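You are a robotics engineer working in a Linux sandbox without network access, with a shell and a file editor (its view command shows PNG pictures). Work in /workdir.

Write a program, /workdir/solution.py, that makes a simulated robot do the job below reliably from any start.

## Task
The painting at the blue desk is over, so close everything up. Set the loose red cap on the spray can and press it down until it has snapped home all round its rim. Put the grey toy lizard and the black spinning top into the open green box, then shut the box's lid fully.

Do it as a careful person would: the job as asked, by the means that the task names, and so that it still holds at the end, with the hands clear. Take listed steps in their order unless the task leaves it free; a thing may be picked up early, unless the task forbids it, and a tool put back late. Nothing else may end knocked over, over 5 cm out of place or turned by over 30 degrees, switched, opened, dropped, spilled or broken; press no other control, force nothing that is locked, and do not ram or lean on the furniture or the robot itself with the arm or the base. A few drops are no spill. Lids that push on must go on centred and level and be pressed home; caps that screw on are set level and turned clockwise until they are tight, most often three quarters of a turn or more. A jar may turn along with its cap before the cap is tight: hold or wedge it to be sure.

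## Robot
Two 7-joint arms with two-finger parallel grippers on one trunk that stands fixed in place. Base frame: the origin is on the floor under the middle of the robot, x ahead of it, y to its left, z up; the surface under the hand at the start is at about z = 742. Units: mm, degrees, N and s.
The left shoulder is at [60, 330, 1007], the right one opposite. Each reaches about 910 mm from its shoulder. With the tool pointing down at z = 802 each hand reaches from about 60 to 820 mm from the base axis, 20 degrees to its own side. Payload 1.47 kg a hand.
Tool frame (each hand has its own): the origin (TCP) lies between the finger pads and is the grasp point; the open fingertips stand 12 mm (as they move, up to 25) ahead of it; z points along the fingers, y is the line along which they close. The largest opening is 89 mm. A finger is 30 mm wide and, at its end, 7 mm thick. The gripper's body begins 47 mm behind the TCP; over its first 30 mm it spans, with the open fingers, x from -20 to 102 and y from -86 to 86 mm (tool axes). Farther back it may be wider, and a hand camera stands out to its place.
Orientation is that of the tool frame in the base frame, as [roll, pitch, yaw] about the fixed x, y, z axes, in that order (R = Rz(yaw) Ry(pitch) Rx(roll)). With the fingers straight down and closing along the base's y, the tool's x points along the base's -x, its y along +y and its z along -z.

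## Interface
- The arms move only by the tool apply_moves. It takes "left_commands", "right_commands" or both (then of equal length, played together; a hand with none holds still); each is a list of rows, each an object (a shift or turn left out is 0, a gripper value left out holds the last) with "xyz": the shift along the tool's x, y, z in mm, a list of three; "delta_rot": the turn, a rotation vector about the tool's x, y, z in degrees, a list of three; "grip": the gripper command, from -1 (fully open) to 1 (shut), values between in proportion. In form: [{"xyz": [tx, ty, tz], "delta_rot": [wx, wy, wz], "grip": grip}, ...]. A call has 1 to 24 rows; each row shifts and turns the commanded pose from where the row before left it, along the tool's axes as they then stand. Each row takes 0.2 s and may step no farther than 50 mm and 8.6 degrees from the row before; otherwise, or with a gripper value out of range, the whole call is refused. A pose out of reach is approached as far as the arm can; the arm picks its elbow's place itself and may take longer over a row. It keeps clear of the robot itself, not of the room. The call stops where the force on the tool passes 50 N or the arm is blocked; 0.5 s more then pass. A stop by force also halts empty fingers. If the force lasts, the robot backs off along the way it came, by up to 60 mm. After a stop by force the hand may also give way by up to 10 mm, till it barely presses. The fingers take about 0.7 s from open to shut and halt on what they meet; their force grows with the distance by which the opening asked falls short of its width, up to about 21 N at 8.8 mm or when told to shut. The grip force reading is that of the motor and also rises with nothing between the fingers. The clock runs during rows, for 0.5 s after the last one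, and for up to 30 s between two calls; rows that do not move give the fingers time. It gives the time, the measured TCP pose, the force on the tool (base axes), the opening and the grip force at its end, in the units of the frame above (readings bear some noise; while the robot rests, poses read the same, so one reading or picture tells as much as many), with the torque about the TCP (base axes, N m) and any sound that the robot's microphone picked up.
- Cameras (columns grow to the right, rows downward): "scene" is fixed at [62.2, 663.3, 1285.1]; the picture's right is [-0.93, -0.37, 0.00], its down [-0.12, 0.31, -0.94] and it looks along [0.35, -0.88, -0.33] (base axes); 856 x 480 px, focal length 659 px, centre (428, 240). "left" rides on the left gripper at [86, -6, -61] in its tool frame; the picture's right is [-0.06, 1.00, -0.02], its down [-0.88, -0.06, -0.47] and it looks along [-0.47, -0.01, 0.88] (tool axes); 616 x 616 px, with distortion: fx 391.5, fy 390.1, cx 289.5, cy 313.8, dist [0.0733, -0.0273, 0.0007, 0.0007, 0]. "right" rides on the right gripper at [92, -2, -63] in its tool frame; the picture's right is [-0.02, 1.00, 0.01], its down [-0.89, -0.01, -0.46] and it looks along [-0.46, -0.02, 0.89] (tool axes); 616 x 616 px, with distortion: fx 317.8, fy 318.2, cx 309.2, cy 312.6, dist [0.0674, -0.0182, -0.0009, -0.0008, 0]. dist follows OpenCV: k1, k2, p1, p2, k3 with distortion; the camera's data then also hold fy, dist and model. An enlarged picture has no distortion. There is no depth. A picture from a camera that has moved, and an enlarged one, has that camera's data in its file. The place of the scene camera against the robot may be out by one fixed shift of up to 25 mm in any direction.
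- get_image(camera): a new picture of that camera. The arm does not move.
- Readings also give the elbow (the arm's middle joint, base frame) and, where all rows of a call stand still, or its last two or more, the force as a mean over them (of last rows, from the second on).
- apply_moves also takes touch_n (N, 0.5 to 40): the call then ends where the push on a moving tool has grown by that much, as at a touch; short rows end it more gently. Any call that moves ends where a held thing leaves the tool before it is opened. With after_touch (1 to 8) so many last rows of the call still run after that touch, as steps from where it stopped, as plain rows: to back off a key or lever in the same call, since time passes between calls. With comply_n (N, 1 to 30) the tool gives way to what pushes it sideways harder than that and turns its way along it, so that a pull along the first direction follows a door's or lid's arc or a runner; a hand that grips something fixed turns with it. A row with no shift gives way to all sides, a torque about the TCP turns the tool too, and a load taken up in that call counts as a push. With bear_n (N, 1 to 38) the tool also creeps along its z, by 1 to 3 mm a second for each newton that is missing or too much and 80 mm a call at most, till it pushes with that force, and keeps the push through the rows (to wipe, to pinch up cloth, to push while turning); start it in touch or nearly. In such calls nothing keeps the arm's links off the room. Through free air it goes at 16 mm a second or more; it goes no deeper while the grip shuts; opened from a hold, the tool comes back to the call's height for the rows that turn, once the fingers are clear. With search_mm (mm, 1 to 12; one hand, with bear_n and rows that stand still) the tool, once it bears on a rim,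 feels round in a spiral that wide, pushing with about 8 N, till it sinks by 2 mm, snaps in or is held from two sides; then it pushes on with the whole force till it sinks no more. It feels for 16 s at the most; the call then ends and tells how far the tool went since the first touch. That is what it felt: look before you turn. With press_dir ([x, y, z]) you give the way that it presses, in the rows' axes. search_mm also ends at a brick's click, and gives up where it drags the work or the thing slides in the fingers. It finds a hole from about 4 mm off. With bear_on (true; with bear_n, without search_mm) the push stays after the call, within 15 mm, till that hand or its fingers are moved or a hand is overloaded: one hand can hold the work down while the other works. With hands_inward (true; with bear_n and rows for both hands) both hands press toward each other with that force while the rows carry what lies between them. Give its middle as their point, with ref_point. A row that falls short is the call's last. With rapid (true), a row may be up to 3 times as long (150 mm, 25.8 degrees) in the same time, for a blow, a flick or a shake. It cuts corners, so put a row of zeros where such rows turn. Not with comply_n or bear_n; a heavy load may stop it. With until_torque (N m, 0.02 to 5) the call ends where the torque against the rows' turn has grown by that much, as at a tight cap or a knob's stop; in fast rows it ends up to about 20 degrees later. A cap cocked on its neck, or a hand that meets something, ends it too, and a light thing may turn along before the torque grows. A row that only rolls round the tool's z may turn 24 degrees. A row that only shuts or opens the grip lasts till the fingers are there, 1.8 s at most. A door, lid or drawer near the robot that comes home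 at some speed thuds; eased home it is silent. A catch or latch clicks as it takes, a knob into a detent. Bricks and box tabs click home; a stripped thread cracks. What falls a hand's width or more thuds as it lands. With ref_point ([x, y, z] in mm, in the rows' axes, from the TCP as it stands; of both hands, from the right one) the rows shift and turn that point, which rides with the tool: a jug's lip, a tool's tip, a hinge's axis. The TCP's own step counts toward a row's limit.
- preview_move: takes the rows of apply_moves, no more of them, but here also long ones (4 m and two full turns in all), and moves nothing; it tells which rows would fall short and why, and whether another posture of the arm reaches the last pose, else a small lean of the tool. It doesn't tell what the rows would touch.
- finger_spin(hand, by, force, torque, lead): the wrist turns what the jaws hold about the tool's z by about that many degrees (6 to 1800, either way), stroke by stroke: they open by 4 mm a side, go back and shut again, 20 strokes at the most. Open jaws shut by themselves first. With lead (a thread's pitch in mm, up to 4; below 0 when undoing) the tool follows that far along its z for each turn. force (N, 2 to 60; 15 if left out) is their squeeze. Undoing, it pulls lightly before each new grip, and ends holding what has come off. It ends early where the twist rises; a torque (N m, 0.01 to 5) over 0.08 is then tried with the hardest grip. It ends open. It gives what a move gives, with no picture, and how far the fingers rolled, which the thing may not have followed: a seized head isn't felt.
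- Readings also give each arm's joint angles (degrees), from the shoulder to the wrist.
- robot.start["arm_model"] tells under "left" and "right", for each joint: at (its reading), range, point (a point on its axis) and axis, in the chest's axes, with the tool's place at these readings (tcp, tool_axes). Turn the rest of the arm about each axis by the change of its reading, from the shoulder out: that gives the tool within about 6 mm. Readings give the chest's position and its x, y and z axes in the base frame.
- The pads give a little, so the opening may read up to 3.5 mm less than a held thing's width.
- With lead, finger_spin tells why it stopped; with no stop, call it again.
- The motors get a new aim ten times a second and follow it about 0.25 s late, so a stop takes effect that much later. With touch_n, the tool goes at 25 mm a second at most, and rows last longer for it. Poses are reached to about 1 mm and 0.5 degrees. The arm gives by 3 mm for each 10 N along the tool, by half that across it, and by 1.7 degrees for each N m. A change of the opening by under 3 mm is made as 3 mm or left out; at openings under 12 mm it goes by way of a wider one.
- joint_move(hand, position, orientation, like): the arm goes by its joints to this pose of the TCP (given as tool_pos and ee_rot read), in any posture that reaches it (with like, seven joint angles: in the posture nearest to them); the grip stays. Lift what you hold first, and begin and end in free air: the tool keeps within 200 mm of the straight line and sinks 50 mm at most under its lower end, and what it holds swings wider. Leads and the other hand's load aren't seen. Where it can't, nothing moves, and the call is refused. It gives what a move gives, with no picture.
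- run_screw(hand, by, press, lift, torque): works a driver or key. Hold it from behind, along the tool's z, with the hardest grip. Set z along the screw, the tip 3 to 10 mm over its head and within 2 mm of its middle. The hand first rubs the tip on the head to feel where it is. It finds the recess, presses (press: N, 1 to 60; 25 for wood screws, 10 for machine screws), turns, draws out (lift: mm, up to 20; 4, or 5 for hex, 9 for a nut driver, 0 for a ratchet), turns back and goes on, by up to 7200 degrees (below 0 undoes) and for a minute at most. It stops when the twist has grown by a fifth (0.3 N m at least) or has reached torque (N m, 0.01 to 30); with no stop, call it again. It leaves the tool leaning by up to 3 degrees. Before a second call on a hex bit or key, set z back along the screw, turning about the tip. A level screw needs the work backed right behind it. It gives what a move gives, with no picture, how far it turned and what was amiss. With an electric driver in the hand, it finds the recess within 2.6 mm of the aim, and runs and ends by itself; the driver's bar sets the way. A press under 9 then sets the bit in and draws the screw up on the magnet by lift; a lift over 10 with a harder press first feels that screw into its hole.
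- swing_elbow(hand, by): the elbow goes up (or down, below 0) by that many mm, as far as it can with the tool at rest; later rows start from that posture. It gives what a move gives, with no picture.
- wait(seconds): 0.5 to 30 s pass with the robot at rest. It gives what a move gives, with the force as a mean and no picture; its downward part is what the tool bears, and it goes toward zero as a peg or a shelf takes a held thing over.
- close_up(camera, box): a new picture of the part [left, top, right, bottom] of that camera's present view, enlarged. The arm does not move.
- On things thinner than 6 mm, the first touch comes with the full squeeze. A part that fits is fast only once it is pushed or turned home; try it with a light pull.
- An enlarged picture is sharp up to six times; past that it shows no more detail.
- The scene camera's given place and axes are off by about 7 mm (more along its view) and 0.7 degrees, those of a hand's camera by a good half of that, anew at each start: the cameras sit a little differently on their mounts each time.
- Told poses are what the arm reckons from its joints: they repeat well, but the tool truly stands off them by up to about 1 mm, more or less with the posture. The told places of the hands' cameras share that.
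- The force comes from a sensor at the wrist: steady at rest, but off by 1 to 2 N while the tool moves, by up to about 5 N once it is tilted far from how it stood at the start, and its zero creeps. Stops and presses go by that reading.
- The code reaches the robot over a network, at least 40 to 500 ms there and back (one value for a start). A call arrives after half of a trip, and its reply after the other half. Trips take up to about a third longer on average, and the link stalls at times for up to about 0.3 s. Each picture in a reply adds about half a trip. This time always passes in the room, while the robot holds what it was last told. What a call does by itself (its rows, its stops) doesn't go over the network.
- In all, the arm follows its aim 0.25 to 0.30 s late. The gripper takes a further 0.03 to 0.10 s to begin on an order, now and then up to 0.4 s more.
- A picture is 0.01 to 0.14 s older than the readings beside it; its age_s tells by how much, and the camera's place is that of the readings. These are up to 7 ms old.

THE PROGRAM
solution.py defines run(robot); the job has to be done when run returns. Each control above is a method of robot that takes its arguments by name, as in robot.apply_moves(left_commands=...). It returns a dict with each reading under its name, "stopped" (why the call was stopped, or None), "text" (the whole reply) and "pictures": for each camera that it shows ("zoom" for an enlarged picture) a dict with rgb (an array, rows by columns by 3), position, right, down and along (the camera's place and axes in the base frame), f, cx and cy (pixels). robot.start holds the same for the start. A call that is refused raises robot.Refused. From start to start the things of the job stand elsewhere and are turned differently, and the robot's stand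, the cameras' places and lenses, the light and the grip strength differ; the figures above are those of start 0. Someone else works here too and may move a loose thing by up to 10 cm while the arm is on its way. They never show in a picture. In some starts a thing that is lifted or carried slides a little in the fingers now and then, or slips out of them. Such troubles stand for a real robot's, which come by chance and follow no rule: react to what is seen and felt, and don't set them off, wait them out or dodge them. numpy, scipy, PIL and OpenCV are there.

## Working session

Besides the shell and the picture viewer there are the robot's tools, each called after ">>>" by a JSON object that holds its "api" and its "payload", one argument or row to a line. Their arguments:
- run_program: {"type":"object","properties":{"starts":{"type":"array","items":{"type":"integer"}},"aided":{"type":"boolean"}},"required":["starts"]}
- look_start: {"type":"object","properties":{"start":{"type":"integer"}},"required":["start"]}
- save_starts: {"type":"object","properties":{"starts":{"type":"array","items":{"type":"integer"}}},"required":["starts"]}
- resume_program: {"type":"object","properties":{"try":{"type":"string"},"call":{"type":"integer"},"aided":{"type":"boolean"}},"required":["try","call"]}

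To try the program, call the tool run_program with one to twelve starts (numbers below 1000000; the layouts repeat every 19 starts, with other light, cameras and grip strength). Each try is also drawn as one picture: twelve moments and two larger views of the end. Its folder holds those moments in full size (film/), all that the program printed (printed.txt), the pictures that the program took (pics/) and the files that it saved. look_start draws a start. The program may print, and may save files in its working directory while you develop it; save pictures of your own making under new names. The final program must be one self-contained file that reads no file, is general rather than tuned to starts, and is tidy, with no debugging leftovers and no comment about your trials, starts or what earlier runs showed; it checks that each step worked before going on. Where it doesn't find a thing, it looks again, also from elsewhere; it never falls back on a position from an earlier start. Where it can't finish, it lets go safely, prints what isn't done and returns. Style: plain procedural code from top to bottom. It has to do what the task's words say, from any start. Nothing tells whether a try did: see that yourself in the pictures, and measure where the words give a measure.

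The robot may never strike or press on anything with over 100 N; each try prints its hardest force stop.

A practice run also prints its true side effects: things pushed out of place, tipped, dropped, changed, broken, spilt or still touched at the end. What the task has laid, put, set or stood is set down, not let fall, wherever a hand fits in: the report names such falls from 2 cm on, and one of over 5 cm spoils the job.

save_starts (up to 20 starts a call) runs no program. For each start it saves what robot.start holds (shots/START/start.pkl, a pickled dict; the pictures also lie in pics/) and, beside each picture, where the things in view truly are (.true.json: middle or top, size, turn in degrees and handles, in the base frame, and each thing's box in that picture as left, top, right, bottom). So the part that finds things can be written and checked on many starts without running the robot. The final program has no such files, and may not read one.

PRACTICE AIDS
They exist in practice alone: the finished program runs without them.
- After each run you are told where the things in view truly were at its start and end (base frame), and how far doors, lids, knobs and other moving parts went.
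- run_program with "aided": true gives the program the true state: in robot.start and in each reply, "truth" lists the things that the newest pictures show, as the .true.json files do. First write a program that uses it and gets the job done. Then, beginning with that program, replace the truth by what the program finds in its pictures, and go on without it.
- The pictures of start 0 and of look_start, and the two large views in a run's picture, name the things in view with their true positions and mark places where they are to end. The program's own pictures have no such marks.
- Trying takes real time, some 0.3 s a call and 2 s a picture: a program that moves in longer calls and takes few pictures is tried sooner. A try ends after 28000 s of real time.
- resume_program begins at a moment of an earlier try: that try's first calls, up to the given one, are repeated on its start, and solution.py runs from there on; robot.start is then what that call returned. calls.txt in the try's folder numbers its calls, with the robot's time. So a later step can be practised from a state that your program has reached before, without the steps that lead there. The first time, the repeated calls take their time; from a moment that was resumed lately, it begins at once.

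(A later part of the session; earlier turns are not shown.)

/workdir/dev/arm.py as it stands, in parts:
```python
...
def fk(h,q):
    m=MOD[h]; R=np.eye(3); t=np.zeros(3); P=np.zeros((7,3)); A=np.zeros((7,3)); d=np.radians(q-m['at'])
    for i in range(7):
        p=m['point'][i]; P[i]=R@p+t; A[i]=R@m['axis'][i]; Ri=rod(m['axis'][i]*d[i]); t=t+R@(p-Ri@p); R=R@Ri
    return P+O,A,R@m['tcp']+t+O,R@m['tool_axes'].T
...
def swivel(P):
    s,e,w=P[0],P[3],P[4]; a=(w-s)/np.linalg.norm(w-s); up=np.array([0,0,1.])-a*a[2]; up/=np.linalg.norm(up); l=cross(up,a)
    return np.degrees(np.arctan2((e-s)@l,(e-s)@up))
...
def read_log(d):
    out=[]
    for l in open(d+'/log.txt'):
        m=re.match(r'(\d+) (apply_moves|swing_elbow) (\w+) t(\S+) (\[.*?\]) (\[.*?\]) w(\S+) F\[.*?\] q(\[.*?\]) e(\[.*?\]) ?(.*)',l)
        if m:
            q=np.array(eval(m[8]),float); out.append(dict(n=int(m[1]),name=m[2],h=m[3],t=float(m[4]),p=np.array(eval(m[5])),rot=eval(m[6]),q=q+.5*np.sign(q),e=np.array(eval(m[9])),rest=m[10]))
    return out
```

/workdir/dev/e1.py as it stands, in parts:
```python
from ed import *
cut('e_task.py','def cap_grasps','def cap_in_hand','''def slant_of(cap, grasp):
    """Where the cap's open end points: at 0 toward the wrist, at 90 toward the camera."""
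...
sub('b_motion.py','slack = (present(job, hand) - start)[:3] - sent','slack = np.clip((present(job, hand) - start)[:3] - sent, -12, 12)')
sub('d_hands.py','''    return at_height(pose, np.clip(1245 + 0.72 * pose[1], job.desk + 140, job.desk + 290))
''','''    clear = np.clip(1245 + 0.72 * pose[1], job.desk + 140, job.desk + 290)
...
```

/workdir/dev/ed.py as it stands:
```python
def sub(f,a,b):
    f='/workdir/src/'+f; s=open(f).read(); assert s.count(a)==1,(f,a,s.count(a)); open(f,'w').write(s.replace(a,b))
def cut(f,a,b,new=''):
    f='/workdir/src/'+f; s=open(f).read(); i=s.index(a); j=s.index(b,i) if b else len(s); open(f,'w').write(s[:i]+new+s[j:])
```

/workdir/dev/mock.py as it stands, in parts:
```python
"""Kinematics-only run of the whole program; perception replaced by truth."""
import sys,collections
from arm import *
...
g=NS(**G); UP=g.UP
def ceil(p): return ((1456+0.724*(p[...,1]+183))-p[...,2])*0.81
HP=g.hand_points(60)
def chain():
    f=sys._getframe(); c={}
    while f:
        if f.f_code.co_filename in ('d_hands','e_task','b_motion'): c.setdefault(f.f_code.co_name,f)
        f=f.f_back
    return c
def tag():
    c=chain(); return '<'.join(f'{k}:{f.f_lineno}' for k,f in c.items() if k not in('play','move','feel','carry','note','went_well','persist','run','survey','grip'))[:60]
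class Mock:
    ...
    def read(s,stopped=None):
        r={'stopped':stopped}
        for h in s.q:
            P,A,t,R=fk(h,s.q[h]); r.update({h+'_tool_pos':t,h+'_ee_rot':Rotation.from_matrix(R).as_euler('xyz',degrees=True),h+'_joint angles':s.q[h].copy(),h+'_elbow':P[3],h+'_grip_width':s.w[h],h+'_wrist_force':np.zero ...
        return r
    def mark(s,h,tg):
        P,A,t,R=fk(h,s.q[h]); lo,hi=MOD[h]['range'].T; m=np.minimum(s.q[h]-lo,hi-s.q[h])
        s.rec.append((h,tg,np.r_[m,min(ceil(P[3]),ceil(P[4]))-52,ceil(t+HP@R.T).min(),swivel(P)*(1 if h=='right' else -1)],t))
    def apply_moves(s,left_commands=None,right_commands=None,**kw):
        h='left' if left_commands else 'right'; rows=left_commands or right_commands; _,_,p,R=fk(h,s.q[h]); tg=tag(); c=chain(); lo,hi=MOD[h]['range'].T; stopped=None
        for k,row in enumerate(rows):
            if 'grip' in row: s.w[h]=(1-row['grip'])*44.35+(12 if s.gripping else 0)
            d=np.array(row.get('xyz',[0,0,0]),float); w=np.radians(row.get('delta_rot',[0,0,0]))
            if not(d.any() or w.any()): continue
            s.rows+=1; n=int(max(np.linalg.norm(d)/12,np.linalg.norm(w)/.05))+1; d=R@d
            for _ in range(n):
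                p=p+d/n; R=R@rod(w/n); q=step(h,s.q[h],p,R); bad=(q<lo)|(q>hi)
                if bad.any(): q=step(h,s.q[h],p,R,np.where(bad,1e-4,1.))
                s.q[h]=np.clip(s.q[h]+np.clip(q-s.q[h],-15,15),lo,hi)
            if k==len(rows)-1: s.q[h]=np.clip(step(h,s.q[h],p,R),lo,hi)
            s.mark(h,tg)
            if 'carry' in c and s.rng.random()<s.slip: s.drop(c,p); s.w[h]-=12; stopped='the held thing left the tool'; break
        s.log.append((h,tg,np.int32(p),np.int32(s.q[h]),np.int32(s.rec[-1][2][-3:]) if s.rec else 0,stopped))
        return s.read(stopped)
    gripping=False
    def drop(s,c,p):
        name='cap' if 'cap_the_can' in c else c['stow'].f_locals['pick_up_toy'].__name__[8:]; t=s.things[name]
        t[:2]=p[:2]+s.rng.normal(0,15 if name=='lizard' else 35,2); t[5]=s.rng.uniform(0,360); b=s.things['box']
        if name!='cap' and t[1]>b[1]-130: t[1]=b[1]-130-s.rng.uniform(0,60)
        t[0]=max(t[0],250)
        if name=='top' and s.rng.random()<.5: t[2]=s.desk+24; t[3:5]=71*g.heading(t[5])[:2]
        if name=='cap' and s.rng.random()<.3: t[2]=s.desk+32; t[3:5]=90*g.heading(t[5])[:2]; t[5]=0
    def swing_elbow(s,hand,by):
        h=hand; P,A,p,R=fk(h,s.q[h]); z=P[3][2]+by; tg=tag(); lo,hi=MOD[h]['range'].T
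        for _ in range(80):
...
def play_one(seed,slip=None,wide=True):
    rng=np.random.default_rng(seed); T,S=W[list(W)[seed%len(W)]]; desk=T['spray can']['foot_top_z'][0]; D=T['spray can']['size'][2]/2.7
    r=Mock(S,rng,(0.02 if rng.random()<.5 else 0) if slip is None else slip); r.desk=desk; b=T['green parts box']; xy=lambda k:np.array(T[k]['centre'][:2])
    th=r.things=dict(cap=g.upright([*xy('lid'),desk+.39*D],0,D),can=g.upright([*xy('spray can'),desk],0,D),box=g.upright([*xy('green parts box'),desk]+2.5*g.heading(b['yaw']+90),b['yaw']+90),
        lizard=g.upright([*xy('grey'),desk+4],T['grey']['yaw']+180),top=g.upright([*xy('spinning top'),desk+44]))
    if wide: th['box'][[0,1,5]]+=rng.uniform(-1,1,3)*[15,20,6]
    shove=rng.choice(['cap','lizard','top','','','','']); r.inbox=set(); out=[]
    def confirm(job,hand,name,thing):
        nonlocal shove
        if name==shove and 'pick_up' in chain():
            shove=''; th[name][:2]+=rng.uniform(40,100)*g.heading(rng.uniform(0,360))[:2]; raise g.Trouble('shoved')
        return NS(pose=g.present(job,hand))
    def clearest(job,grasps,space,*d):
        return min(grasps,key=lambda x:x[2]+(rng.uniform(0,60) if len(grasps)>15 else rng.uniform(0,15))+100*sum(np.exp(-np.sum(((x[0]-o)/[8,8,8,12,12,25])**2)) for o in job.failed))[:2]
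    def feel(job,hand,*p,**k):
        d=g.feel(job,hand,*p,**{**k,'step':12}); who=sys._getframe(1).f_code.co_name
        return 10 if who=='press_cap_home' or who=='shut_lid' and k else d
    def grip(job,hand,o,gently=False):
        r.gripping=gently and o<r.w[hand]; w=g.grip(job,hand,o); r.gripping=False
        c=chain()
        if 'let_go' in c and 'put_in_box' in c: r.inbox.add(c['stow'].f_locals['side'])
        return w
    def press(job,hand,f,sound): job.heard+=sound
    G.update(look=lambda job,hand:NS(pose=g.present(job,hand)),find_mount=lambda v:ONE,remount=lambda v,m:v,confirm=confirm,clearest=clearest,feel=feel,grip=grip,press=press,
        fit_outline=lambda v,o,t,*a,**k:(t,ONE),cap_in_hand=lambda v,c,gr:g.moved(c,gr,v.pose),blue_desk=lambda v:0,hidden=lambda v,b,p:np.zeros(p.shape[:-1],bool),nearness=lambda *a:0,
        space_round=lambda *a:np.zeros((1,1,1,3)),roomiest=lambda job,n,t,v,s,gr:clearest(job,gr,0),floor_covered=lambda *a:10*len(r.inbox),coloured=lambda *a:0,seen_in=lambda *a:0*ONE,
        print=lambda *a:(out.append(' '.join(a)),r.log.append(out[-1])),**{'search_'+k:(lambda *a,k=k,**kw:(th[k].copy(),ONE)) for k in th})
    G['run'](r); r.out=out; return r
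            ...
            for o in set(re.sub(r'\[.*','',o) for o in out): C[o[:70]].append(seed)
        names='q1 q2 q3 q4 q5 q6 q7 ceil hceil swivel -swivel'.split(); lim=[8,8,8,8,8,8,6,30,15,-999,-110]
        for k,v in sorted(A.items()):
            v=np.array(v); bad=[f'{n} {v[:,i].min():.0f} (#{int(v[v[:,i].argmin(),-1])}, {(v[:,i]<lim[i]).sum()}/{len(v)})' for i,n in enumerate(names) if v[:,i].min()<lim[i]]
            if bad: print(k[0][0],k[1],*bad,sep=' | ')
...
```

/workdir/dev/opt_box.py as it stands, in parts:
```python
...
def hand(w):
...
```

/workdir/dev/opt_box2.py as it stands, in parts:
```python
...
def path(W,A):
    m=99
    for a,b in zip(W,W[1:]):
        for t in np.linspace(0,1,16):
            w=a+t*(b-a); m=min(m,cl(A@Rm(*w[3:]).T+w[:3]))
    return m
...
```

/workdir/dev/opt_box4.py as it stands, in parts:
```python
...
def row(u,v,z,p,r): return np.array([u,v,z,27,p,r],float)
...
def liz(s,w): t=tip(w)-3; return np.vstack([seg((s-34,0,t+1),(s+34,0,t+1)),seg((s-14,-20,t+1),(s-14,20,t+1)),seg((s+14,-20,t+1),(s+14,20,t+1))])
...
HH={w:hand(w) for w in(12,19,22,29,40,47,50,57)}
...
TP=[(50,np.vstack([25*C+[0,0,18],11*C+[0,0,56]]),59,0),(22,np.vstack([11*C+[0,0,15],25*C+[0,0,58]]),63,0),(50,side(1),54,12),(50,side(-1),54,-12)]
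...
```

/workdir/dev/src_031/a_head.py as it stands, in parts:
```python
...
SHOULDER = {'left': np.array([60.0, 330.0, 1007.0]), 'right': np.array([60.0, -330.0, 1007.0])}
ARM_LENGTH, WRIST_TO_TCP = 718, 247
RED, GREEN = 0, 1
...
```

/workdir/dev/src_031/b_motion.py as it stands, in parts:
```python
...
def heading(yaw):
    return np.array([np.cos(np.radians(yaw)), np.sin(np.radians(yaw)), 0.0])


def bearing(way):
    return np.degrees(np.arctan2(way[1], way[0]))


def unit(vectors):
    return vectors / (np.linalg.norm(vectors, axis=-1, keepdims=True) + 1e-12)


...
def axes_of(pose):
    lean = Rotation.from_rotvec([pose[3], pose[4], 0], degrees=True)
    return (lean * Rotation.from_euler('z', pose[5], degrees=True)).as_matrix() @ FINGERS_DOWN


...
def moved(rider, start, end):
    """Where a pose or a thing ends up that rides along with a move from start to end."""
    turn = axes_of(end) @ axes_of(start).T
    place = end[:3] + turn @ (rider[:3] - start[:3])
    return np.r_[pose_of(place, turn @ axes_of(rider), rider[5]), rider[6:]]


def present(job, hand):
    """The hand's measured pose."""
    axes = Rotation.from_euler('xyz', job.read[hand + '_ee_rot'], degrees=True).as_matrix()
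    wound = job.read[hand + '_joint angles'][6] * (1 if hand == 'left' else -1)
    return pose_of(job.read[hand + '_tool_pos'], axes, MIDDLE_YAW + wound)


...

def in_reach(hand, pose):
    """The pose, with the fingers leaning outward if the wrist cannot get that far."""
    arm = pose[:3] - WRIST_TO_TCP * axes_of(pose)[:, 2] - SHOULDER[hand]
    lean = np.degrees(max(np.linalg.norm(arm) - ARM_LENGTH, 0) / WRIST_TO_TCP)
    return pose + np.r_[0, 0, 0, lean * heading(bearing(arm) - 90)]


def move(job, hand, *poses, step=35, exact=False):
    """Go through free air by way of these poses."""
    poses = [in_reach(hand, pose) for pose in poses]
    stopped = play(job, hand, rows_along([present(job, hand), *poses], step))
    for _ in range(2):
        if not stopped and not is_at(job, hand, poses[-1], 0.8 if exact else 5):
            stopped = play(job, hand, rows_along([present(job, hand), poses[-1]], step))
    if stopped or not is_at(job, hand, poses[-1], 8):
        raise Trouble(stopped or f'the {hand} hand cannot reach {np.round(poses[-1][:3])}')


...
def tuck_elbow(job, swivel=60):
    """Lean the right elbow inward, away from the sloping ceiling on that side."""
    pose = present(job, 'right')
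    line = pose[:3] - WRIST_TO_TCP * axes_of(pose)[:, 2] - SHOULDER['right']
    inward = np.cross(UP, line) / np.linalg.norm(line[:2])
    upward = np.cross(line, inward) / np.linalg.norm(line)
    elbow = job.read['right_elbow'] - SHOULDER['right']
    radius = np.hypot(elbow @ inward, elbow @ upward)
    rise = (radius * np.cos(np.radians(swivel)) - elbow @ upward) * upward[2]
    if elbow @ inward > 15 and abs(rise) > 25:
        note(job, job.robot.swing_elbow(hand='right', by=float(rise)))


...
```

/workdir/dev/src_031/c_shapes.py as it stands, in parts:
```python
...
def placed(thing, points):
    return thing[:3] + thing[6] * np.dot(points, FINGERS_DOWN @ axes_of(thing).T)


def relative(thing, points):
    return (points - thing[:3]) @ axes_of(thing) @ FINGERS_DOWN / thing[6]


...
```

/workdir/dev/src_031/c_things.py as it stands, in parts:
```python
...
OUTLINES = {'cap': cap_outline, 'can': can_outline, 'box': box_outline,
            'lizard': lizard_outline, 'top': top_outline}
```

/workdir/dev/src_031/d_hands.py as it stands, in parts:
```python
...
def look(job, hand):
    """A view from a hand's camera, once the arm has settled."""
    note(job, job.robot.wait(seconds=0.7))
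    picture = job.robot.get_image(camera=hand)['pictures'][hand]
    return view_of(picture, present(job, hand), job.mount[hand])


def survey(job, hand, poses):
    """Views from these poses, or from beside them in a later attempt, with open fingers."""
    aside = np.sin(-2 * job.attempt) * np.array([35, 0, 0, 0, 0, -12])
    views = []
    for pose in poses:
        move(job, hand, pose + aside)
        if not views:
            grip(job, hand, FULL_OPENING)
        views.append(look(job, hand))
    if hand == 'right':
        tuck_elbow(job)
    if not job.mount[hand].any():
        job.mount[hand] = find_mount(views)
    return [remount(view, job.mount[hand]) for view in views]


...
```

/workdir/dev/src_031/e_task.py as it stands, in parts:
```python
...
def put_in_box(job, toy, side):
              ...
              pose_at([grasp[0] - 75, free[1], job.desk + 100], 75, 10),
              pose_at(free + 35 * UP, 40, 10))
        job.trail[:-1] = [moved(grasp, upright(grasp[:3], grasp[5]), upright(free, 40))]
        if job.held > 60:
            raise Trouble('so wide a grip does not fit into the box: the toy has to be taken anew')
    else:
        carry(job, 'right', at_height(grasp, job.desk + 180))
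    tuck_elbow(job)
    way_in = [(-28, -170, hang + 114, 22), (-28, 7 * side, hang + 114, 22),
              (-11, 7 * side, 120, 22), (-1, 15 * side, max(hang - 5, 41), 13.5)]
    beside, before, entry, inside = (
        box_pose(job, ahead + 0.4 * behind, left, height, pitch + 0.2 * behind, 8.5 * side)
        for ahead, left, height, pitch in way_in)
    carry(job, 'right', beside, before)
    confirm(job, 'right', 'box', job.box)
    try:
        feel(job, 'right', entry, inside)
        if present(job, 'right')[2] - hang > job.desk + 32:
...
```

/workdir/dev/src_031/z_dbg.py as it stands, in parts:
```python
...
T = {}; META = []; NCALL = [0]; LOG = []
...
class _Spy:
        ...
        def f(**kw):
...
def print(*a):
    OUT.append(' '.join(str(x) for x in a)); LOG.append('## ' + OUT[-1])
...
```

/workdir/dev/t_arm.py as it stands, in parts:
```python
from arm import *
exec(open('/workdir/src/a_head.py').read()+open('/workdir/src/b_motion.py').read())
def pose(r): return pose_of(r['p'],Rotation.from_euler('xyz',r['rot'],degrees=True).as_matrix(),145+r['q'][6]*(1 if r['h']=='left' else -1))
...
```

```bash
cd /workdir/dev; python - <<'E'
s=open('mock.py').read()
s=s.replace("def ceil(p): return ((1456+0.724*(p[...,1]+183))-p[...,2])*0.81","""import opt_box2 as ob,functools
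hand_pts=functools.lru_cache(None)(lambda w:ob.hand(w)[::2])
ROOM={}
def ceil(p):
    y=(p[...,:2]-ROOM['o'])@ROOM['y']+53
    return ((1456+ROOM['z']-742+0.724*(y+205))-p[...,2])*0.81""")
s=s.replace("s.rec.append((h,tg,np.r_[m,min(","""bc=40
        if h=='right' and 'shut_lid' not in tg and np.linalg.norm(t-s.things['box'][:3])<330:
            X=g.relative(s.things['box'],t+np.r_[hand_pts(int(s.w[h])),s.toy]@R.T)+ob.O; bc=ob.ni.map_coordinates(ob.D,X.T,order=1,cval=40).min()
        s.rec.append((h,tg,np.r_[m,bc,min(""")
s=s.replace("gripping=False\n    def drop(s,c,p):\n","gripping=False; toy=np.zeros((0,3))\n    def drop(s,c,p):\n        s.toy=s.toy[:0]\n")
s=s.replace("[2][-3:]","[2][-4:]").replace("q7 ceil","q7 box ceil").replace("8,6,30,15","8,6,3,30,10")
s=s.replace("    if wide:","    f=T['spool feeder lid']; ROOM.update(o=np.array(f['centre'][:2]),y=g.unit(np.array(f['axis'][:2])),z=desk)\n    if wide:")
s=s.replace("        if 'let_go' in c and 'put","""        r.toy=r.toy[:0]
        if 'pick_up' in c and gently and hand=='right':
            n=c['pick_up'].f_locals['name']; _,_,p,R=fk(hand,r.q[hand]); r.toy=(g.placed(th[n],g.OUTLINES[n](np.array([0,1,-300.]))[:,0])-p)@R; r.grasp=n,g.present(job,hand)
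        if 'let_go' in c and 'back_off' in c and hand=='right' and hasattr(r,'grasp'): th[r.grasp[0]][:]=g.moved(th[r.grasp[0]],r.grasp[1],g.present(job,hand))
        if 'let_go' in c and 'put""")
s=s.replace("for k,v in sorted(A.items()):","for k,v in sorted(A.items()):\n            if k[0][0] not in os.environ.get('H','lr'): continue").replace("import sys,collections","import sys,collections,os")
open('mock.py','w').write(s)
from ed import *
sub('a_head.py','ARM_LENGTH, WRIST_TO_TCP = 718, 247','ARM_SPAN = 250, 718  # how near to its shoulder a wrist gets, and how far from it\nWRIST_TO_TCP = 247')
sub('b_motion.py','''    """The pose, with the fingers leaning outward if the wrist cannot get that far."""
''','''    """The pose, with the fingers leaning over if the wrist cannot get that near or that far."""
''')
sub('b_motion.py','''    lean = np.degrees(max(np.linalg.norm(arm) - ARM_LENGTH, 0) / WRIST_TO_TCP)
''','''    span = np.linalg.norm(arm)
    lean = np.degrees((span - np.clip(span, *ARM_SPAN)) / WRIST_TO_TCP)
''')
sub('d_hands.py','''        views.append(look(job, hand))
    if hand == 'right':
        tuck_elbow(job)
''','''        views.append(look(job, hand))
        if hand == 'right':
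            tuck_elbow(job)
''')
sub('e_task.py','''    way_in = [(-28, -170, hang + 114, 22), (-28, 7 * side, hang + 114, 22),
''','''    way_in = [(-28, -150, hang + 114, 8), (-28, 7 * side, hang + 114, 14),
''')
E
export OMP_NUM_THREADS=1; time H=r python mock.py 0 236
```

```text
r | back_off:161 | q1 0 (#1, 22/127) | q2 0 (#1, 22/127) | q3 0 (#1, 20/127) | q4 0 (#1, 22/127) | q5 0 (#1, 19/127) | q6 0 (#1, 23/127) | q7 0 (#1, 16/127) | box 0 (#75, 16/127) | ceil -148 (#14, 16/127) | hceil -239 (#151, 8/127) | -swivel -180 (#73, 18/127)
r | back_off:161<cap_the_can:148 | q7 0 (#188, 3/13)
r | find_box:167<stow:262 | q1 0 (#14, 21/236) | q2 0 (#14, 20/236) | q3 0 (#14, 23/236) | q4 0 (#14, 21/236) | q5 0 (#14, 17/236) | q6 0 (#14, 20/236) | q7 0 (#14, 24/236) | box 0 (#152, 21/236) | ceil -396 (#208, 26/236) | hceil -473 (#51, 17/236) | -swivel -180 (#169, 21/236)
r | hand_cap_over:89<cap_the_can:144 | box 0 (#235, 1/13) | ceil -11 (#33, 11/13)
r | hand_cap_over:99<cap_the_can:144 | -swivel -135 (#20, 13/13)
r | look_at_box:173<stow:263 | q3 0 (#12, 9/236) | q7 0 (#12, 9/236) | ceil -23 (#189, 9/236)
r | look_at_box:173<stow:273 | -swivel -111 (#168, 4/222)
r | park_right_hand:312<cap_the_can:149 | q7 3 (#22, 2/13)
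r | park_right_hand:312<get_ready:307 | ceil -27 (#21, 212/236) | hceil -12 (#49, 128/236)
r | pick_up:106<pick_up_lizard:210<stow:272 | ceil 17 (#33, 7/228)
r | pick_up:106<pick_up_top:226<stow:272 | q1 0 (#75, 1/218) | q4 3 (#75, 1/218) | q7 1 (#134, 1/218) | -swivel -113 (#164, 1/218)
r | pick_up:109<pick_up_lizard:210<stow:272 | q1 3 (#81, 16/228) | ceil 21 (#33, 7/228)
r | pick_up:109<pick_up_top:226<stow:272 | q7 0 (#134, 1/218) | ceil 30 (#22, 1/218) | -swivel -121 (#134, 1/218)
r | pick_up:111<pick_up_lizard:210<stow:272 | q1 3 (#81, 12/228) | box 3 (#185, 1/228)
r | pick_up:111<pick_up_top:226<stow:272 | q7 1 (#134, 1/218) | box 3 (#22, 1/218)
r | pick_up:117<pick_up_lizard:210<stow:272 | q1 7 (#81, 4/228)
r | pick_up:117<pick_up_top:226<stow:272 | q7 3 (#134, 1/217)
r | pick_up:120<pick_up_lizard:210<stow:272 | q1 7 (#97, 5/228) | box 0 (#185, 11/228)
r | pick_up:120<pick_up_top:226<stow:272 | q7 3 (#134, 1/217) | box 0 (#22, 4/217)
r | put_in_box:236<stow:272 | q1 6 (#81, 5/228) | q7 3 (#134, 1/228)
r | put_in_box:243<stow:272 | box 0 (#85, 8/50)
r | put_in_box:250<stow:272 | q2 0 (#136, 9/227) | -swivel -122 (#83, 9/227)
r | put_in_box:253<stow:272 | q2 0 (#136, 18/222) | box 1 (#222, 27/222) | -swivel -120 (#8, 17/222)
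r | put_in_box:258<stow:272 | q2 0 (#235, 18/222) | -swivel -118 (#168, 17/222)
r | set_cap_on_can:67<cap_the_can:144 | q7 0 (#188, 2/13)
r | set_cap_on_can:72<cap_the_can:144 | q7 0 (#188, 2/13)
r | set_cap_on_can:73<cap_the_can:144 | q7 0 (#188, 2/13)
r | stow:265 | q3 1 (#75, 8/236) | q7 0 (#33, 7/236) | ceil -22 (#189, 9/236)
r | stow:268 | q1 0 (#1, 31/236) | q3 0 (#12, 13/236) | q4 0 (#1, 25/236) | q5 0 (#90, 5/236) | q7 0 (#12, 13/236) | box 0 (#178, 5/236) | ceil -170 (#130, 21/236) | hceil -260 (#226, 7/236)
r | tuck_elbow:170<hand_cap_over:89<cap_the_can:144 | box 0 (#235, 1/13) | ceil -11 (#33, 11/13)
r | tuck_elbow:170<park_right_hand:311<cap_the_can:149 | q7 0 (#188, 2/10)
r | tuck_elbow:170<park_right_hand:311<get_ready:307 | q7 0 (#34, 16/84) | ceil -48 (#21, 84/84) | hceil -35 (#41, 52/84)
r | tuck_elbow:170<pick_up:108<pick_up_top:226<stow:272 | q7 0 (#134, 1/56)
r | tuck_elbow:170<stow:268 | ceil 22 (#151, 2/229)
r | tuck_elbow:170<unwind:179<get_ready:305 | ceil 25 (#16, 4/8)
r | unwind:177<get_ready:305 | ceil 3 (#16, 4/8) | -swivel -124 (#16, 8/8)
213 Done: the can is capped, both toys are in the box, and its lid is shut [0, 2, 3, 4, 5, 6]
14 Not done: putting the grey lizard into the box; putting the spinning t [1, 33, 51, 53, 73, 112]
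9 Not done: putting the spinning top into the box; shutting the box [14, 49, 92, 151, 171, 208]
23 back_off: the right hand cannot reach  [1, 14, 33, 49, 51, 53]
37 cap_the_can: shoved [3, 7, 16, 17, 22, 23]
1 cap_the_can: the left hand cannot reach  [132]
1 cap_the_can: the way down to the cap is blocked [132]
34 cap_the_can: what was held has slipped from the fingers [3, 12, 20, 22, 32, 33]
57 stow: shoved [0, 2, 13, 14, 20, 21]
27 stow: the right hand cannot reach  [1, 12, 14, 33, 49, 51]
73 stow: what was held has slipped from the fingers [2, 3, 8, 11, 12, 18]
rows 662.4745762711865
real	1m28.319s
user	2m50.095s
sys	0m1.201s
```

```bash
cd /workdir/dev; export OMP_NUM_THREADS=1; for s in 1 14; do python mock.py one $s | awk 'NR==1 || /stow:26[5-8]/ || /^stow/' | head -14 | cut -c1-170; done;  python mock.py one 12 | awk 'NR==1 || /stow:26[5-8]/ || /^stow/' | head -32 | cut -c1-170
```

```text
[ 446.  -213.9  742.     0.     0.    13.4    1. ]
right stow:265 [ 439 -318 1026] [-76 -46  56 123  37  86 107] [ 40 109 107  51]
right swing tuck_elbow:170<stow:266 [ 439 -318 1027] [-85 -55  57 122  44  94 100] [ 40 114 107  65]
right stow:268 [ 339 -334  999] [-75 -66  56 132  30  98  94] [ 40 170 157  74]
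right stow:268 [ 339 -335 1000] [-75 -66  56 132  30  98  94] [ 40 170 157  74]
right swing tuck_elbow:170<stow:268 [ 339 -335 1000] [-70 -60  56 133  26  94 100] [ 40 165 157  66]
right stow:268 [ 400 -345  995] [-89 -55  64 122  35  98 123] [ 40 134 131  63]
right stow:268 [ 550 -340  995] [-102  -53   74  113   56   82  134] [ 38 137 131  62]
right stow:268 [ 680 -350  995] [-175  -66  115    8   53  122  151] [  40  121  147 -116]
right stow:268 [ 680 -350  994] [-174  -64  119   13   47  122  149] [  40  103  126 -121]
right stow:268 [ 680 -350  994] [-175  -76  147   -3   38  133  165] [  40  202  255 -146]
stow: the right hand cannot reach [ 681. -350.  995.]
[465.3 -46.4 747.    0.    0.   16.3   1. ]
right stow:265 [ 464 -150 1031] [-74 -50  68 110  46  93 123] [ 40 112 117  61]
right stow:268 [ 339 -335  999] [-68 -57  55 133  24  93 103] [40 89 78 61]
right stow:268 [ 339 -335  999] [-68 -57  55 133  24  93 103] [40 89 78 61]
right stow:268 [ 400 -345  995] [-87 -51  64 122  33  96 126] [40 52 49 59]
right stow:268 [ 570 -340  995] [-104  -48   79  109   52   78  137] [40 50 37 56]
right stow:268 [ 700 -350  995] [-175  -67  118    6   52  118  153] [  40   27   46 -119]
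right stow:268 [ 700 -350  994] [-175  -72  175   -3   -2  127  175] [  40   49   81 -174]
right stow:268 [ 700 -350  995] [-175  -55  172   26    1  107  157] [40 22 45  7]
stow: the right hand cannot reach [ 700. -350.  995.]
stow: the right hand cannot reach [ 348. -170. 1055.]
stow: the right hand cannot reach [ 406. -240. 1055.]
stow: the right hand cannot reach [ 390. -240. 1055.]
right stow:265 [ 464 -150 1031] [-143    7  168  113   -1   73  161] [ 40  -4 117  -1]
[ 450.9 -102.2  744.     0.     0.     2.2    1. ]
right stow:265 [ 424 -203 1028] [-69 -56  58 120  45  94 129] [ 40 107 110  65]
right stow:268 [ 340 -335  999] [-67 -56  55 133  23  92 104] [ 40 102  94  60]
right stow:268 [ 339 -335 1000] [-67 -56  55 133  23  92 104] [ 40 102  94  60]
right stow:268 [ 400 -345  995] [-86 -50  64 122  32  95 127] [40 68 67 57]
right stow:268 [ 555 -340  995] [-101  -47   76  112   51   77  137] [40 70 62 54]
right stow:268 [ 685 -350  995] [-175  -66  120    8   50  121  152] [  40   52   75 -120]
right stow:268 [ 685 -350  994] [-172  -63  122   16   45  119  149] [  40   36   56 -124]
right stow:268 [ 685 -350  994] [-157  -55  121   45   35  108  141] [40 56 70 48]
stow: the right hand cannot reach [ 686. -350.  995.]
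right stow:265 [ 424 -203 1028] [-68 -55  58 120  44  94 129] [ 40 106 110  64]
right stow:268 [ 308 -335  999] [-59 -57  49 138  20  93  94] [ 40 100  97  58]
right stow:268 [ 308 -335 1000] [-59 -57  49 138  20  93  94] [ 40 100  97  58]
right swing tuck_elbow:170<stow:268 [ 308 -335 1000] [-65 -63  51 138  24  96  88] [ 40 106  97  67]
right stow:268 [ 368 -345  994] [-84 -57  59 127  33  98 111] [40 72 66 64]
right stow:268 [ 524 -340  995] [-96 -53  69 118  54  82 122] [40 72 63 61]
right stow:268 [ 654 -350  995] [-152  -58  105   47   46  111  127] [40 54 64 62]
right stow:268 [ 684 -335 1010] [-136  -56  104   61   32   90   67] [ 40 111 111  59]
right stow:268 [ 684 -360  979] [-127  -44  107   88   32   63   24] [ 40 112  93  45]
right swing tuck_elbow:170<stow:268 [ 684 -360  980] [-124  -53   97   87   44   69   18] [ 40 117  93  58]
right stow:265 [ 424 -203 1028] [-70 -57  58 120  46  95 128] [ 40 107 110  67]
right stow:268 [ 340 -335  999] [-68 -57  55 133  24  93 102] [ 40 103  94  62]
right stow:268 [ 339 -335 1000] [-68 -57  55 133  24  93 102] [ 40 103  94  62]
right stow:268 [ 400 -345  995] [-87 -52  64 122  33  96 126] [40 69 67 59]
right stow:268 [ 555 -340  995] [-101  -49   76  112   53   79  136] [40 71 62 57]
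right stow:268 [ 685 -350  995] [-175  -66  118    8   51  121  152] [  40   52   75 -119]
right stow:268 [ 685 -350  994] [-172  -64  120   16   46  119  149] [  40   36   56 -123]
right stow:268 [ 685 -350  994] [-163  -63  101   31   58  118  141] [40 37 51 71]
stow: the right hand cannot reach [ 686. -350.  995.]
right stow:265 [ 424 -203 1028] [-68 -55  58 121  44  94 129] [ 40 106 110  64]
right stow:268 [ 308 -335  999] [-58 -57  49 138  20  93  95] [ 40 100  97  58]
right stow:268 [ 308 -335 1000] [-58 -57  49 138  20  93  95] [ 40 100  97  58]
```

```bash
cd /workdir/dev; python - <<'E'
from arm import *
rows=[]
for d in sorted(glob.glob('/workdir/runs/0[23]*')):
    try: L=read_log(d)
    except FileNotFoundError: continue
    for r in L:
        if r['h']=='right' and (r['q'][3]<42 or r['q'][0]<-165): rows.append((d[-11:],r['n'],np.int32(r['p']),np.int32(r['rot']),np.int32(r['q']),int(swivel(fk('right',r['q'])[0]))))
for r in rows[-22:]: print(*r)
print(len(rows))
for q4 in range(-3,60,6):
    P=fk('right',np.array([-120,-50,90,q4,40,90,40.]))[0]; print(q4,round(np.linalg.norm(P[4]-P[0])),end='; ')
E
```

```text
030_start50 261 [ 697 -242 1033] [-178    8  -44] [-170  -56  153   20   30  109   47] -155
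031_start52 186 [ 697 -349  995] [-178   -9 -160] [-164  -62  114   28   48  110  146] 60
031_start52 187 [ 698 -350  994] [-178   -9 -160] [-170  -64  117   20   49  113  149] -121
031_start52 190 [ 732 -335 1009] [-178  -21  -95] [-159  -63  117   26   32  101   87] 58
031_start52 197 [ 741 -292 1035] [-176   -1  -64] [-163  -57  124   29   45   99   56] 49
031_start52 198 [ 776 -292 1033] [-169   -4  -64] [-163  -58  123   30   49   91   56] 50
031_start52 199 [ 775 -293  883] [-177   -1  -63] [-160  -69  123   36   51   86   53] 52
031_start52 202 [ 777 -291  819] [-179    0  -64] [-161  -74  124   35   53   83   53] 52
031_start52 205 [ 777 -293  820] [-179    0  -64] [-161  -74  124   35   53   83   53] 52
031_start52 206 [ 777 -294  776] [-179    0  -64] [-161  -78  125   37   54   79   53] 52
031_start52 209 [ 778 -293  777] [-179    0  -64] [-161  -78  125   36   54   79   53] 52
031_start52 249 [ 697 -349  995] [-178   -9 -160] [-165  -62  113   27   49  111  147] 61
031_start52 250 [ 698 -349  994] [-178   -9 -160] [-167  -63  114   24   50  112  148] 61
031_start52 253 [ 732 -336 1009] [-178  -21  -95] [-158  -65  108   26   40  102   85] 66
031_start52 260 [ 723 -176 1039] [-179    9 -104] [-153  -59  109   31   67  104  103] 63
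031_start52 261 [ 757 -176 1038] [-173   13 -104] [-155  -60  110   29   69   97  103] 63
031_start52 262 [ 759 -175  906] [-179   10 -105] [-149  -68  111   41   70   90   97] 62
031_start54 279 [ 681 -350  994] [-177  -12 -170] [-164  -62  111   29   50  114  154] 62
031_start54 280 [ 683 -349  995] [-177  -12 -169] [-170  -64  114   19   51  117  157] -117
031_start54 283 [ 717 -333 1009] [-176  -21 -104] [-149  -64  101   39   42   99   89] 70
031_start54 336 [ 670 -350  993] [-179  -15 -163] [-163  -62  112   30   48  116  147] 61
031_start54 411 [ 737 -237 1042] [-178   10 -104] [-160  -58  113   29   65  103   98] 59
94
-3 632; 3 639; 9 644; 15 647; 21 649; 27 648; 33 646; 39 642; 45 637; 51 630; 57 621; 
```

```bash
cd /workdir/dev; python - <<'E'
from arm import *
for q4 in range(160,182,3):
    P=fk('right',np.array([-120,-50,90,q4,40,90,40.]))[0]; print(q4,round(np.linalg.norm(P[4]-P[0])),end='; ')
from ed import *
sub('a_head.py','ARM_SPAN = 250, 718  # how near to its shoulder a wrist gets, and how far from it\nWRIST_TO_TCP = 247','ARM_SPAN = 175, 642  # how near to its shoulder a wrist gets, and how far from it\nWRIST_BACK, WRIST_ASIDE = 247, 76  # from the TCP')
cut('b_motion.py','def in_reach(','def move(','''def arm_to(hand, pose):
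    """The line from the shoulder to the wrist."""
    along = axes_of(pose)[:, 2]
    line = pose[:3] - WRIST_BACK * along - SHOULDER[hand]
    return line - WRIST_ASIDE * unit(line - line @ along * along)


def in_reach(hand, pose):
    """The pose, with the fingers leaning over if the wrist cannot get that near or that far."""
    line = arm_to(hand, pose)
    span = np.linalg.norm(line)
    lean = np.degrees((span - np.clip(span, *ARM_SPAN)) / WRIST_BACK)
    return pose + np.r_[0, 0, 0, lean * heading(bearing(line) - 90)]


''')
sub('b_motion.py','''    pose = present(job, 'right')
    line = pose[:3] - WRIST_TO_TCP * axes_of(pose)[:, 2] - SHOULDER['right']
''','''    line = arm_to('right', present(job, 'right'))
''')
E
export OMP_NUM_THREADS=1; time H=r python mock.py 0 236
```

```text
160 242; 163 227; 166 212; 169 196; 172 180; 175 165; 178 149; 181 134; r | back_off:161 | q1 6 (#1, 5/116) | q2 2 (#83, 1/116) | box 2 (#91, 1/116) | ceil 23 (#22, 1/116) | -swivel -122 (#83, 2/116)
r | back_off:161<cap_the_can:148 | q7 0 (#188, 3/13)
r | find_box:167<stow:262 | box 1 (#1, 6/236) | -swivel -117 (#233, 2/236)
r | hand_cap_over:89<cap_the_can:144 | box 0 (#235, 1/13) | ceil -11 (#33, 11/13)
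r | hand_cap_over:99<cap_the_can:144 | -swivel -137 (#20, 13/13)
r | look_at_box:173<stow:273 | -swivel -111 (#235, 5/236)
r | park_right_hand:312<cap_the_can:149 | q7 1 (#33, 4/13) | ceil 29 (#33, 2/13)
r | park_right_hand:312<get_ready:307 | ceil -27 (#6, 212/236) | hceil -12 (#49, 128/236)
r | pick_up:106<pick_up_lizard:210<stow:272 | ceil 18 (#51, 12/236)
r | pick_up:106<pick_up_top:226<stow:272 | q7 0 (#134, 1/236) | ceil 17 (#33, 2/236) | -swivel -113 (#164, 1/236)
r | pick_up:109<pick_up_lizard:210<stow:272 | q1 0 (#116, 18/236) | ceil 22 (#51, 12/236)
r | pick_up:109<pick_up_top:226<stow:272 | q7 0 (#134, 1/236) | ceil 19 (#33, 2/236) | -swivel -123 (#134, 1/236)
r | pick_up:111<pick_up_lizard:210<stow:272 | q1 0 (#1, 18/236) | box 0 (#33, 2/236)
r | pick_up:111<pick_up_top:226<stow:272 | q7 1 (#134, 1/236) | box 3 (#22, 1/236) | ceil 29 (#33, 1/236)
r | pick_up:117<pick_up_lizard:210<stow:272 | q1 0 (#1, 8/236) | box 1 (#33, 1/236)
r | pick_up:117<pick_up_top:226<stow:272 | q7 3 (#134, 1/236)
r | pick_up:120<pick_up_lizard:210<stow:272 | q1 0 (#1, 8/236) | box 0 (#185, 13/236)
r | pick_up:120<pick_up_top:226<stow:272 | q7 3 (#134, 1/236) | box 0 (#22, 4/236)
r | put_in_box:236<stow:272 | q1 0 (#1, 9/236) | q7 3 (#134, 1/236)
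r | put_in_box:243<stow:272 | box 0 (#85, 10/54)
r | put_in_box:250<stow:272 | q2 0 (#83, 9/236) | -swivel -122 (#83, 10/236)
r | put_in_box:253<stow:272 | q2 0 (#136, 17/236) | box 1 (#222, 31/236) | -swivel -120 (#8, 17/236)
r | put_in_box:258<stow:272 | q2 0 (#235, 17/236) | -swivel -117 (#142, 16/236)
r | set_cap_on_can:67<cap_the_can:144 | q7 0 (#188, 4/13)
r | set_cap_on_can:72<cap_the_can:144 | q7 0 (#188, 3/13)
r | set_cap_on_can:73<cap_the_can:144 | q7 0 (#188, 3/13)
r | stow:268 | box 0 (#178, 5/236) | ceil 21 (#14, 12/236)
r | tuck_elbow:176<hand_cap_over:100<cap_the_can:144 | q7 3 (#235, 1/13)
r | tuck_elbow:176<hand_cap_over:89<cap_the_can:144 | box 0 (#235, 1/13) | ceil -11 (#33, 11/13)
r | tuck_elbow:176<park_right_hand:311<cap_the_can:149 | q7 0 (#188, 2/11)
r | tuck_elbow:176<park_right_hand:311<get_ready:307 | q7 0 (#34, 20/76) | ceil -48 (#21, 72/76) | hceil -30 (#21, 40/76)
r | tuck_elbow:176<pick_up:108<pick_up_top:226<stow:272 | q7 0 (#134, 1/35) | ceil 23 (#33, 1/35)
r | tuck_elbow:176<unwind:185<get_ready:305 | ceil 26 (#16, 4/8)
r | unwind:183<get_ready:305 | ceil 3 (#16, 4/8) | -swivel -117 (#45, 4/8)
235 Done: the can is capped, both toys are in the box, and its lid is shut [0, 1, 2, 3, 4, 5]
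1 Not done: putting the spinning top into the box; shutting the box [233]
37 cap_the_can: shoved [3, 7, 16, 17, 22, 23]
1 cap_the_can: the left hand cannot reach  [132]
1 cap_the_can: the way down to the cap is blocked [132]
34 cap_the_can: what was held has slipped from the fingers [3, 12, 20, 22, 32, 33]
60 stow: shoved [0, 1, 2, 13, 14, 20]
74 stow: what was held has slipped from the fingers [2, 3, 8, 11, 12, 18]
rows 666.3813559322034
real	1m39.665s
user	3m8.078s
sys	0m1.233s
```

```bash
cd /workdir/dev; export OMP_NUM_THREADS=1; python - <<'E'
s=open('mock.py').read()
s=s.replace("tg=tag(); c=chain();","tg=tag(); c=chain(); n0=len(s.rec);")
s=s.replace("np.int32(s.rec[-1][2][-4:]) if s.rec else 0,stopped","np.int32(np.r_[np.min([x[2][-4:-1] for x in s.rec[n0:]],0),s.rec[-1][2][-1]]) if s.rec[n0:] else 0,stopped")
open('mock.py','w').write(s)
E
python mock.py one 233 | grep -c slipped; python mock.py one 8 | awk 'NR==1 || /put_in_box|look_at_box.*273/ || /^stow/' | head -16 | cut -c1-150;  python mock.py one 1 | grep -A3 "^stow" | cut -c1-150; python mock.py one 178 | awk 'NR==1 || /stow:26[58]/' | head -8| cut -c1-150;  python mock.py one 33 | grep "^right" | head -24 | cut -c1-170
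```

```text
10
[ 391.1 -127.6  743.     0.     0.    -4.5    1. ]
right put_in_box:236<stow:272 [ 411 -317  802] [-80 -52  83 152  77  60  85] [ 40 160 158  53]
right swing tuck_elbow:176<put_in_box:244<stow:272 [ 411 -317  802] [-81 -60  83 152  80  67  84] [ 40 239 227  60]
right put_in_box:250<stow:272 [ 363 -118  881] [-42 -81  70 152  80  79 140] [  7 196 193  82]
right put_in_box:253<stow:272 [ 391 -112  783] [-50 -82  90 149  99  72 135] [  8 298 294  82]
right let_go:147<put_in_box:256<stow:272 [ 391 -112  784] [-50 -82  90 149  99  72 135] 0
right put_in_box:258<stow:272 [ 363 -118  881] [-42 -81  70 152  80  79 140] [ 11 288 289  82]
right look_at_box:173<stow:273 [ 381 -126 1023] [-70 -52  66 111  44 109 146] [ 18 146 168  63]
right look_at_box:174<stow:273 [ 381 -126 1022] [-70 -52  66 111  44 109 146] 0
right put_in_box:236<stow:272 [ 411 -317  833] [-78 -59  76 151  74  69  87] [ 40 185 186  60] the held thing left the tool
stow: what was held has slipped from the fingers
right put_in_box:243<stow:272 [ 356 -334  923] [-80 -59  60 142  46  91 -15] [ 40 121 122  61]
right put_in_box:250<stow:272 [ 358 -132  892] [ -57 -111   63  141   77  109  139] [  5 128 126 117]
right put_in_box:253<stow:272 [ 384 -142  783] [ -52 -112   85  144   93   98  142] [  0 323 312 112]
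right let_go:147<put_in_box:256<stow:272 [ 384 -142  784] [ -52 -112   85  144   93   98  142] 0
right put_in_box:258<stow:272 [ 358 -132  892] [ -54 -106   65  141   75  104  140] [  3 311 303 112]
stow: shoved
right back_off:161 [ 710 -521  882] [-169  -61  122   57   48   82   50] [ 40 119 121  49]
right find_box:167<stow:262 [ 348 -170 1055] [-55 -63  48 125  43 102 102] [  0 124 125  74]
right find_box:167<stow:262 [ 348 -170 1055] [-55 -63  48 125  43 102 102] 0
[ 418.9 -219.5  742.     0.     0.    11.1    1. ]
right stow:265 [ 408 -323 1026] [-66 -45  49 129  32  85 111] [ 17 104 103  47]
right stow:268 [ 339 -334  999] [-73 -63  56 132  28  96  98] [ 40 126 118  69]
right stow:268 [ 339 -335 1000] [-73 -63  56 132  28  96  98] 0
right swing tuck_elbow:176<stow:268 [ 339 -335 1000] [-68 -57  55 133  24  93 103] [ 40 162 157  61]
right stow:268 [ 400 -345  995] [-87 -51  64 122  33  96 126] [ 40 132 131  59]
right stow:268 [ 523 -340  995] [-94 -50  70 118  52  79 135] [  2 129 127  58]
right stow:268 [ 653 -350  995] [-152  -57  108   48   44  110  139] [ 40 126 130  60]
right swing tuck_elbow:176<park_right_hand:311<get_ready:307 [ 500 -186 1110] [-84 -37  72  93  36  97 169] [40 24 37 51]
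right park_right_hand:312<get_ready:307 [ 330 -400  954] [-51 -45  31 151  22  71 103] [40 26 39 30]
right swing tuck_elbow:176<park_right_hand:313<get_ready:307 [ 330 -400  954] [-68 -55  43 149  34  78  91] [40 58 42 48]
right back_off:161<cap_the_can:148 [ 329 -400  956] [-68 -55  42 149  34  79  91] [40 57 41 48]
right park_right_hand:312<cap_the_can:149 [ 329 -400  954] [-68 -55  43 149  35  78  91] [40 49 41 48]
right hand_cap_over:89<cap_the_can:144 [ 339 -299 1030] [-65 -64  42 136  37  97 115] [40 50 41 68]
right hand_cap_over:89<cap_the_can:144 [ 339 -300 1030] [-65 -64  42 136  37  97 115] 0
right hand_cap_over:89<cap_the_can:144 [ 369 -199 1070] [-71 -41  44 129  59 116 141] [ 40 -10  29  40]
right swing tuck_elbow:176<hand_cap_over:89<cap_the_can:144 [ 369 -200 1070] [-93 -60  50 127  68 137 131] [ 40 -11  41  68]
right hand_cap_over:89<cap_the_can:144 [ 389 -124 1075] [-86 -46  65 148 104 138 143] [40 -3 51 45]
right swing tuck_elbow:176<hand_cap_over:89<cap_the_can:144 [ 389 -124 1075] [-94 -61  68 150 118 152 150] [ 40 108 158  62]
right hand_cap_over:91<cap_the_can:144 [ 389 -124 1075] [-94 -61  68 150 118 152 150] 0
right hand_cap_over:92<cap_the_can:144 [ 380  -39 1075] [-73 -62  68 154 131 136 157] [ 40 129 174  62]
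right hand_cap_over:93<cap_the_can:144 [ 380    5 1075] [-65 -62  70 152 138 127 160] [ 40 176 213  62]
right hand_cap_over:95<cap_the_can:144 [ 380    5 1075] [-65 -62  70 152 138 127 160] 0
right hand_cap_over:99<cap_the_can:144 [ 373  219 1046] [-95 -77  50  48 107 127 156] [ 40 187 210 122]
right swing tuck_elbow:176<hand_cap_over:100<cap_the_can:144 [ 373  218 1047] [-97 -42 133  52  29  94 167] [ 40 206 326  33]
right set_cap_on_can:67<cap_the_can:144 [373 218 965] [-91 -41 134  69  28  80 155] [ 40 202 339  30]
right set_cap_on_can:72<cap_the_can:144 [374 219 965] [-91 -41 134  69  28  80 155] [ 40 203 394  30]
right set_cap_on_can:73<cap_the_can:144 [373 218 912] [-90 -42 135  76  30  72 154] [ 40 205 402  29]
right let_go:147<set_cap_on_can:77<cap_the_can:144 [373 218 912] [-90 -42 135  76  30  72 154] 0
right back_off:161<cap_the_can:148 [ 373  218 1037] [-96 -41 134  55  28  92 157] [ 40 200 336  31]
right park_right_hand:312<cap_the_can:149 [ 329 -400  954] [-22 -38   6 152   4  66 121] [40 28 42  5]
right swing tuck_elbow:176<park_right_hand:313<cap_the_can:149 [ 330 -400  954] [-67 -54  42 149  34  78  92] [40 58 42 47]
```

```bash
cd /workdir/dev; export OMP_NUM_THREADS=1; cat > opt_way.py <<'E'
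from opt_box4 import *
HH.update({w:hand(w) for w in (22,40,50)})
CASES=[(22,liz(b,22),28,b) for b in(0,24,-24)]+[(40,liz(b,40),24,b) for b in(12,-12)]+[(w,o,h-4,b) for w,o,h,b in TP]
def way(x,c,side):
    w,Ob,hang,b=c; a0,h0,p0,a1,h1,p1=x
    return [row(u+.4*b,v,z,p+.2*b,8.5*side) for u,v,z,p in((a0,-150,hang+h0,p0),(a1,7*side,hang+h1,p1),(-11,7*side,120,22))]
def ev2(x):
    out=[]
    for k,c in enumerate(CASES):
        W=way(x,c,1 if k<5 else -1); out.append([path(W[:2],c[1]),path(W[:2],HH[c[0]]),path(W[1:],np.vstack([HH[c[0]],c[1]]))])
    return np.array(out).T
for x in ([-28,114,22,-28,114,22],[-28,114,8,-28,114,14],[-34,118,8,-34,118,14],[-36,118,8,-32,118,16],[-38,120,8,-38,120,12]): print(x); print(ev2(x))
E
python opt_way.py
```

```text
[-28, 114, 22, -28, 114, 22]
[[15.  12.  14.8 11.5 12.8  8.3  6.8 19.6 17.8]
 [12.9  9.5 16.6  7.5 10.7 34.2 35.1 30.4 36.3]
 [13.1 11.2  9.1 12.7 13.6 13.2 13.2 12.6 13.9]]
[-28, 114, 8, -28, 114, 14]
[[12.1 12.7  7.1 10.5  7.9  9.6  5.7 20.1 14.1]
 [ 9.9  6.1 14.1  3.9  7.2 22.  24.4 18.9 17.4]
 [13.1 10.6  9.1 12.7 13.6 12.7 12.7 12.2 13.3]]
[-34, 118, 8, -34, 118, 14]
[[18.7 19.2 13.8 16.9 14.1 15.9 12.3 26.7 20.8]
 [16.5 12.5 20.7 10.1 13.8 28.8 31.1 25.9 24.5]
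 [13.1 10.   9.1 12.7 13.6 13.1 13.1 12.6 13.7]]
[-36, 118, 8, -32, 118, 16]
[[19.  19.  14.6 16.9 14.9 15.7 12.4 26.6 21.2]
 [16.8 12.8 20.9 10.3 14.  30.4 31.9 27.4 26.3]
 [13.1 10.5  9.1 12.7 13.6 13.2 13.2 12.6 13.8]]
[-38, 120, 8, -38, 120, 12]
[[22.4 23.2 17.3 20.7 17.8 20.  15.9 30.5 24.5]
 [20.2 16.1 24.  13.5 17.1 31.8 34.  29.  27.7]
 [13.1  9.5  9.1 12.7 13.6 13.1 13.1 12.6 13.7]]
```

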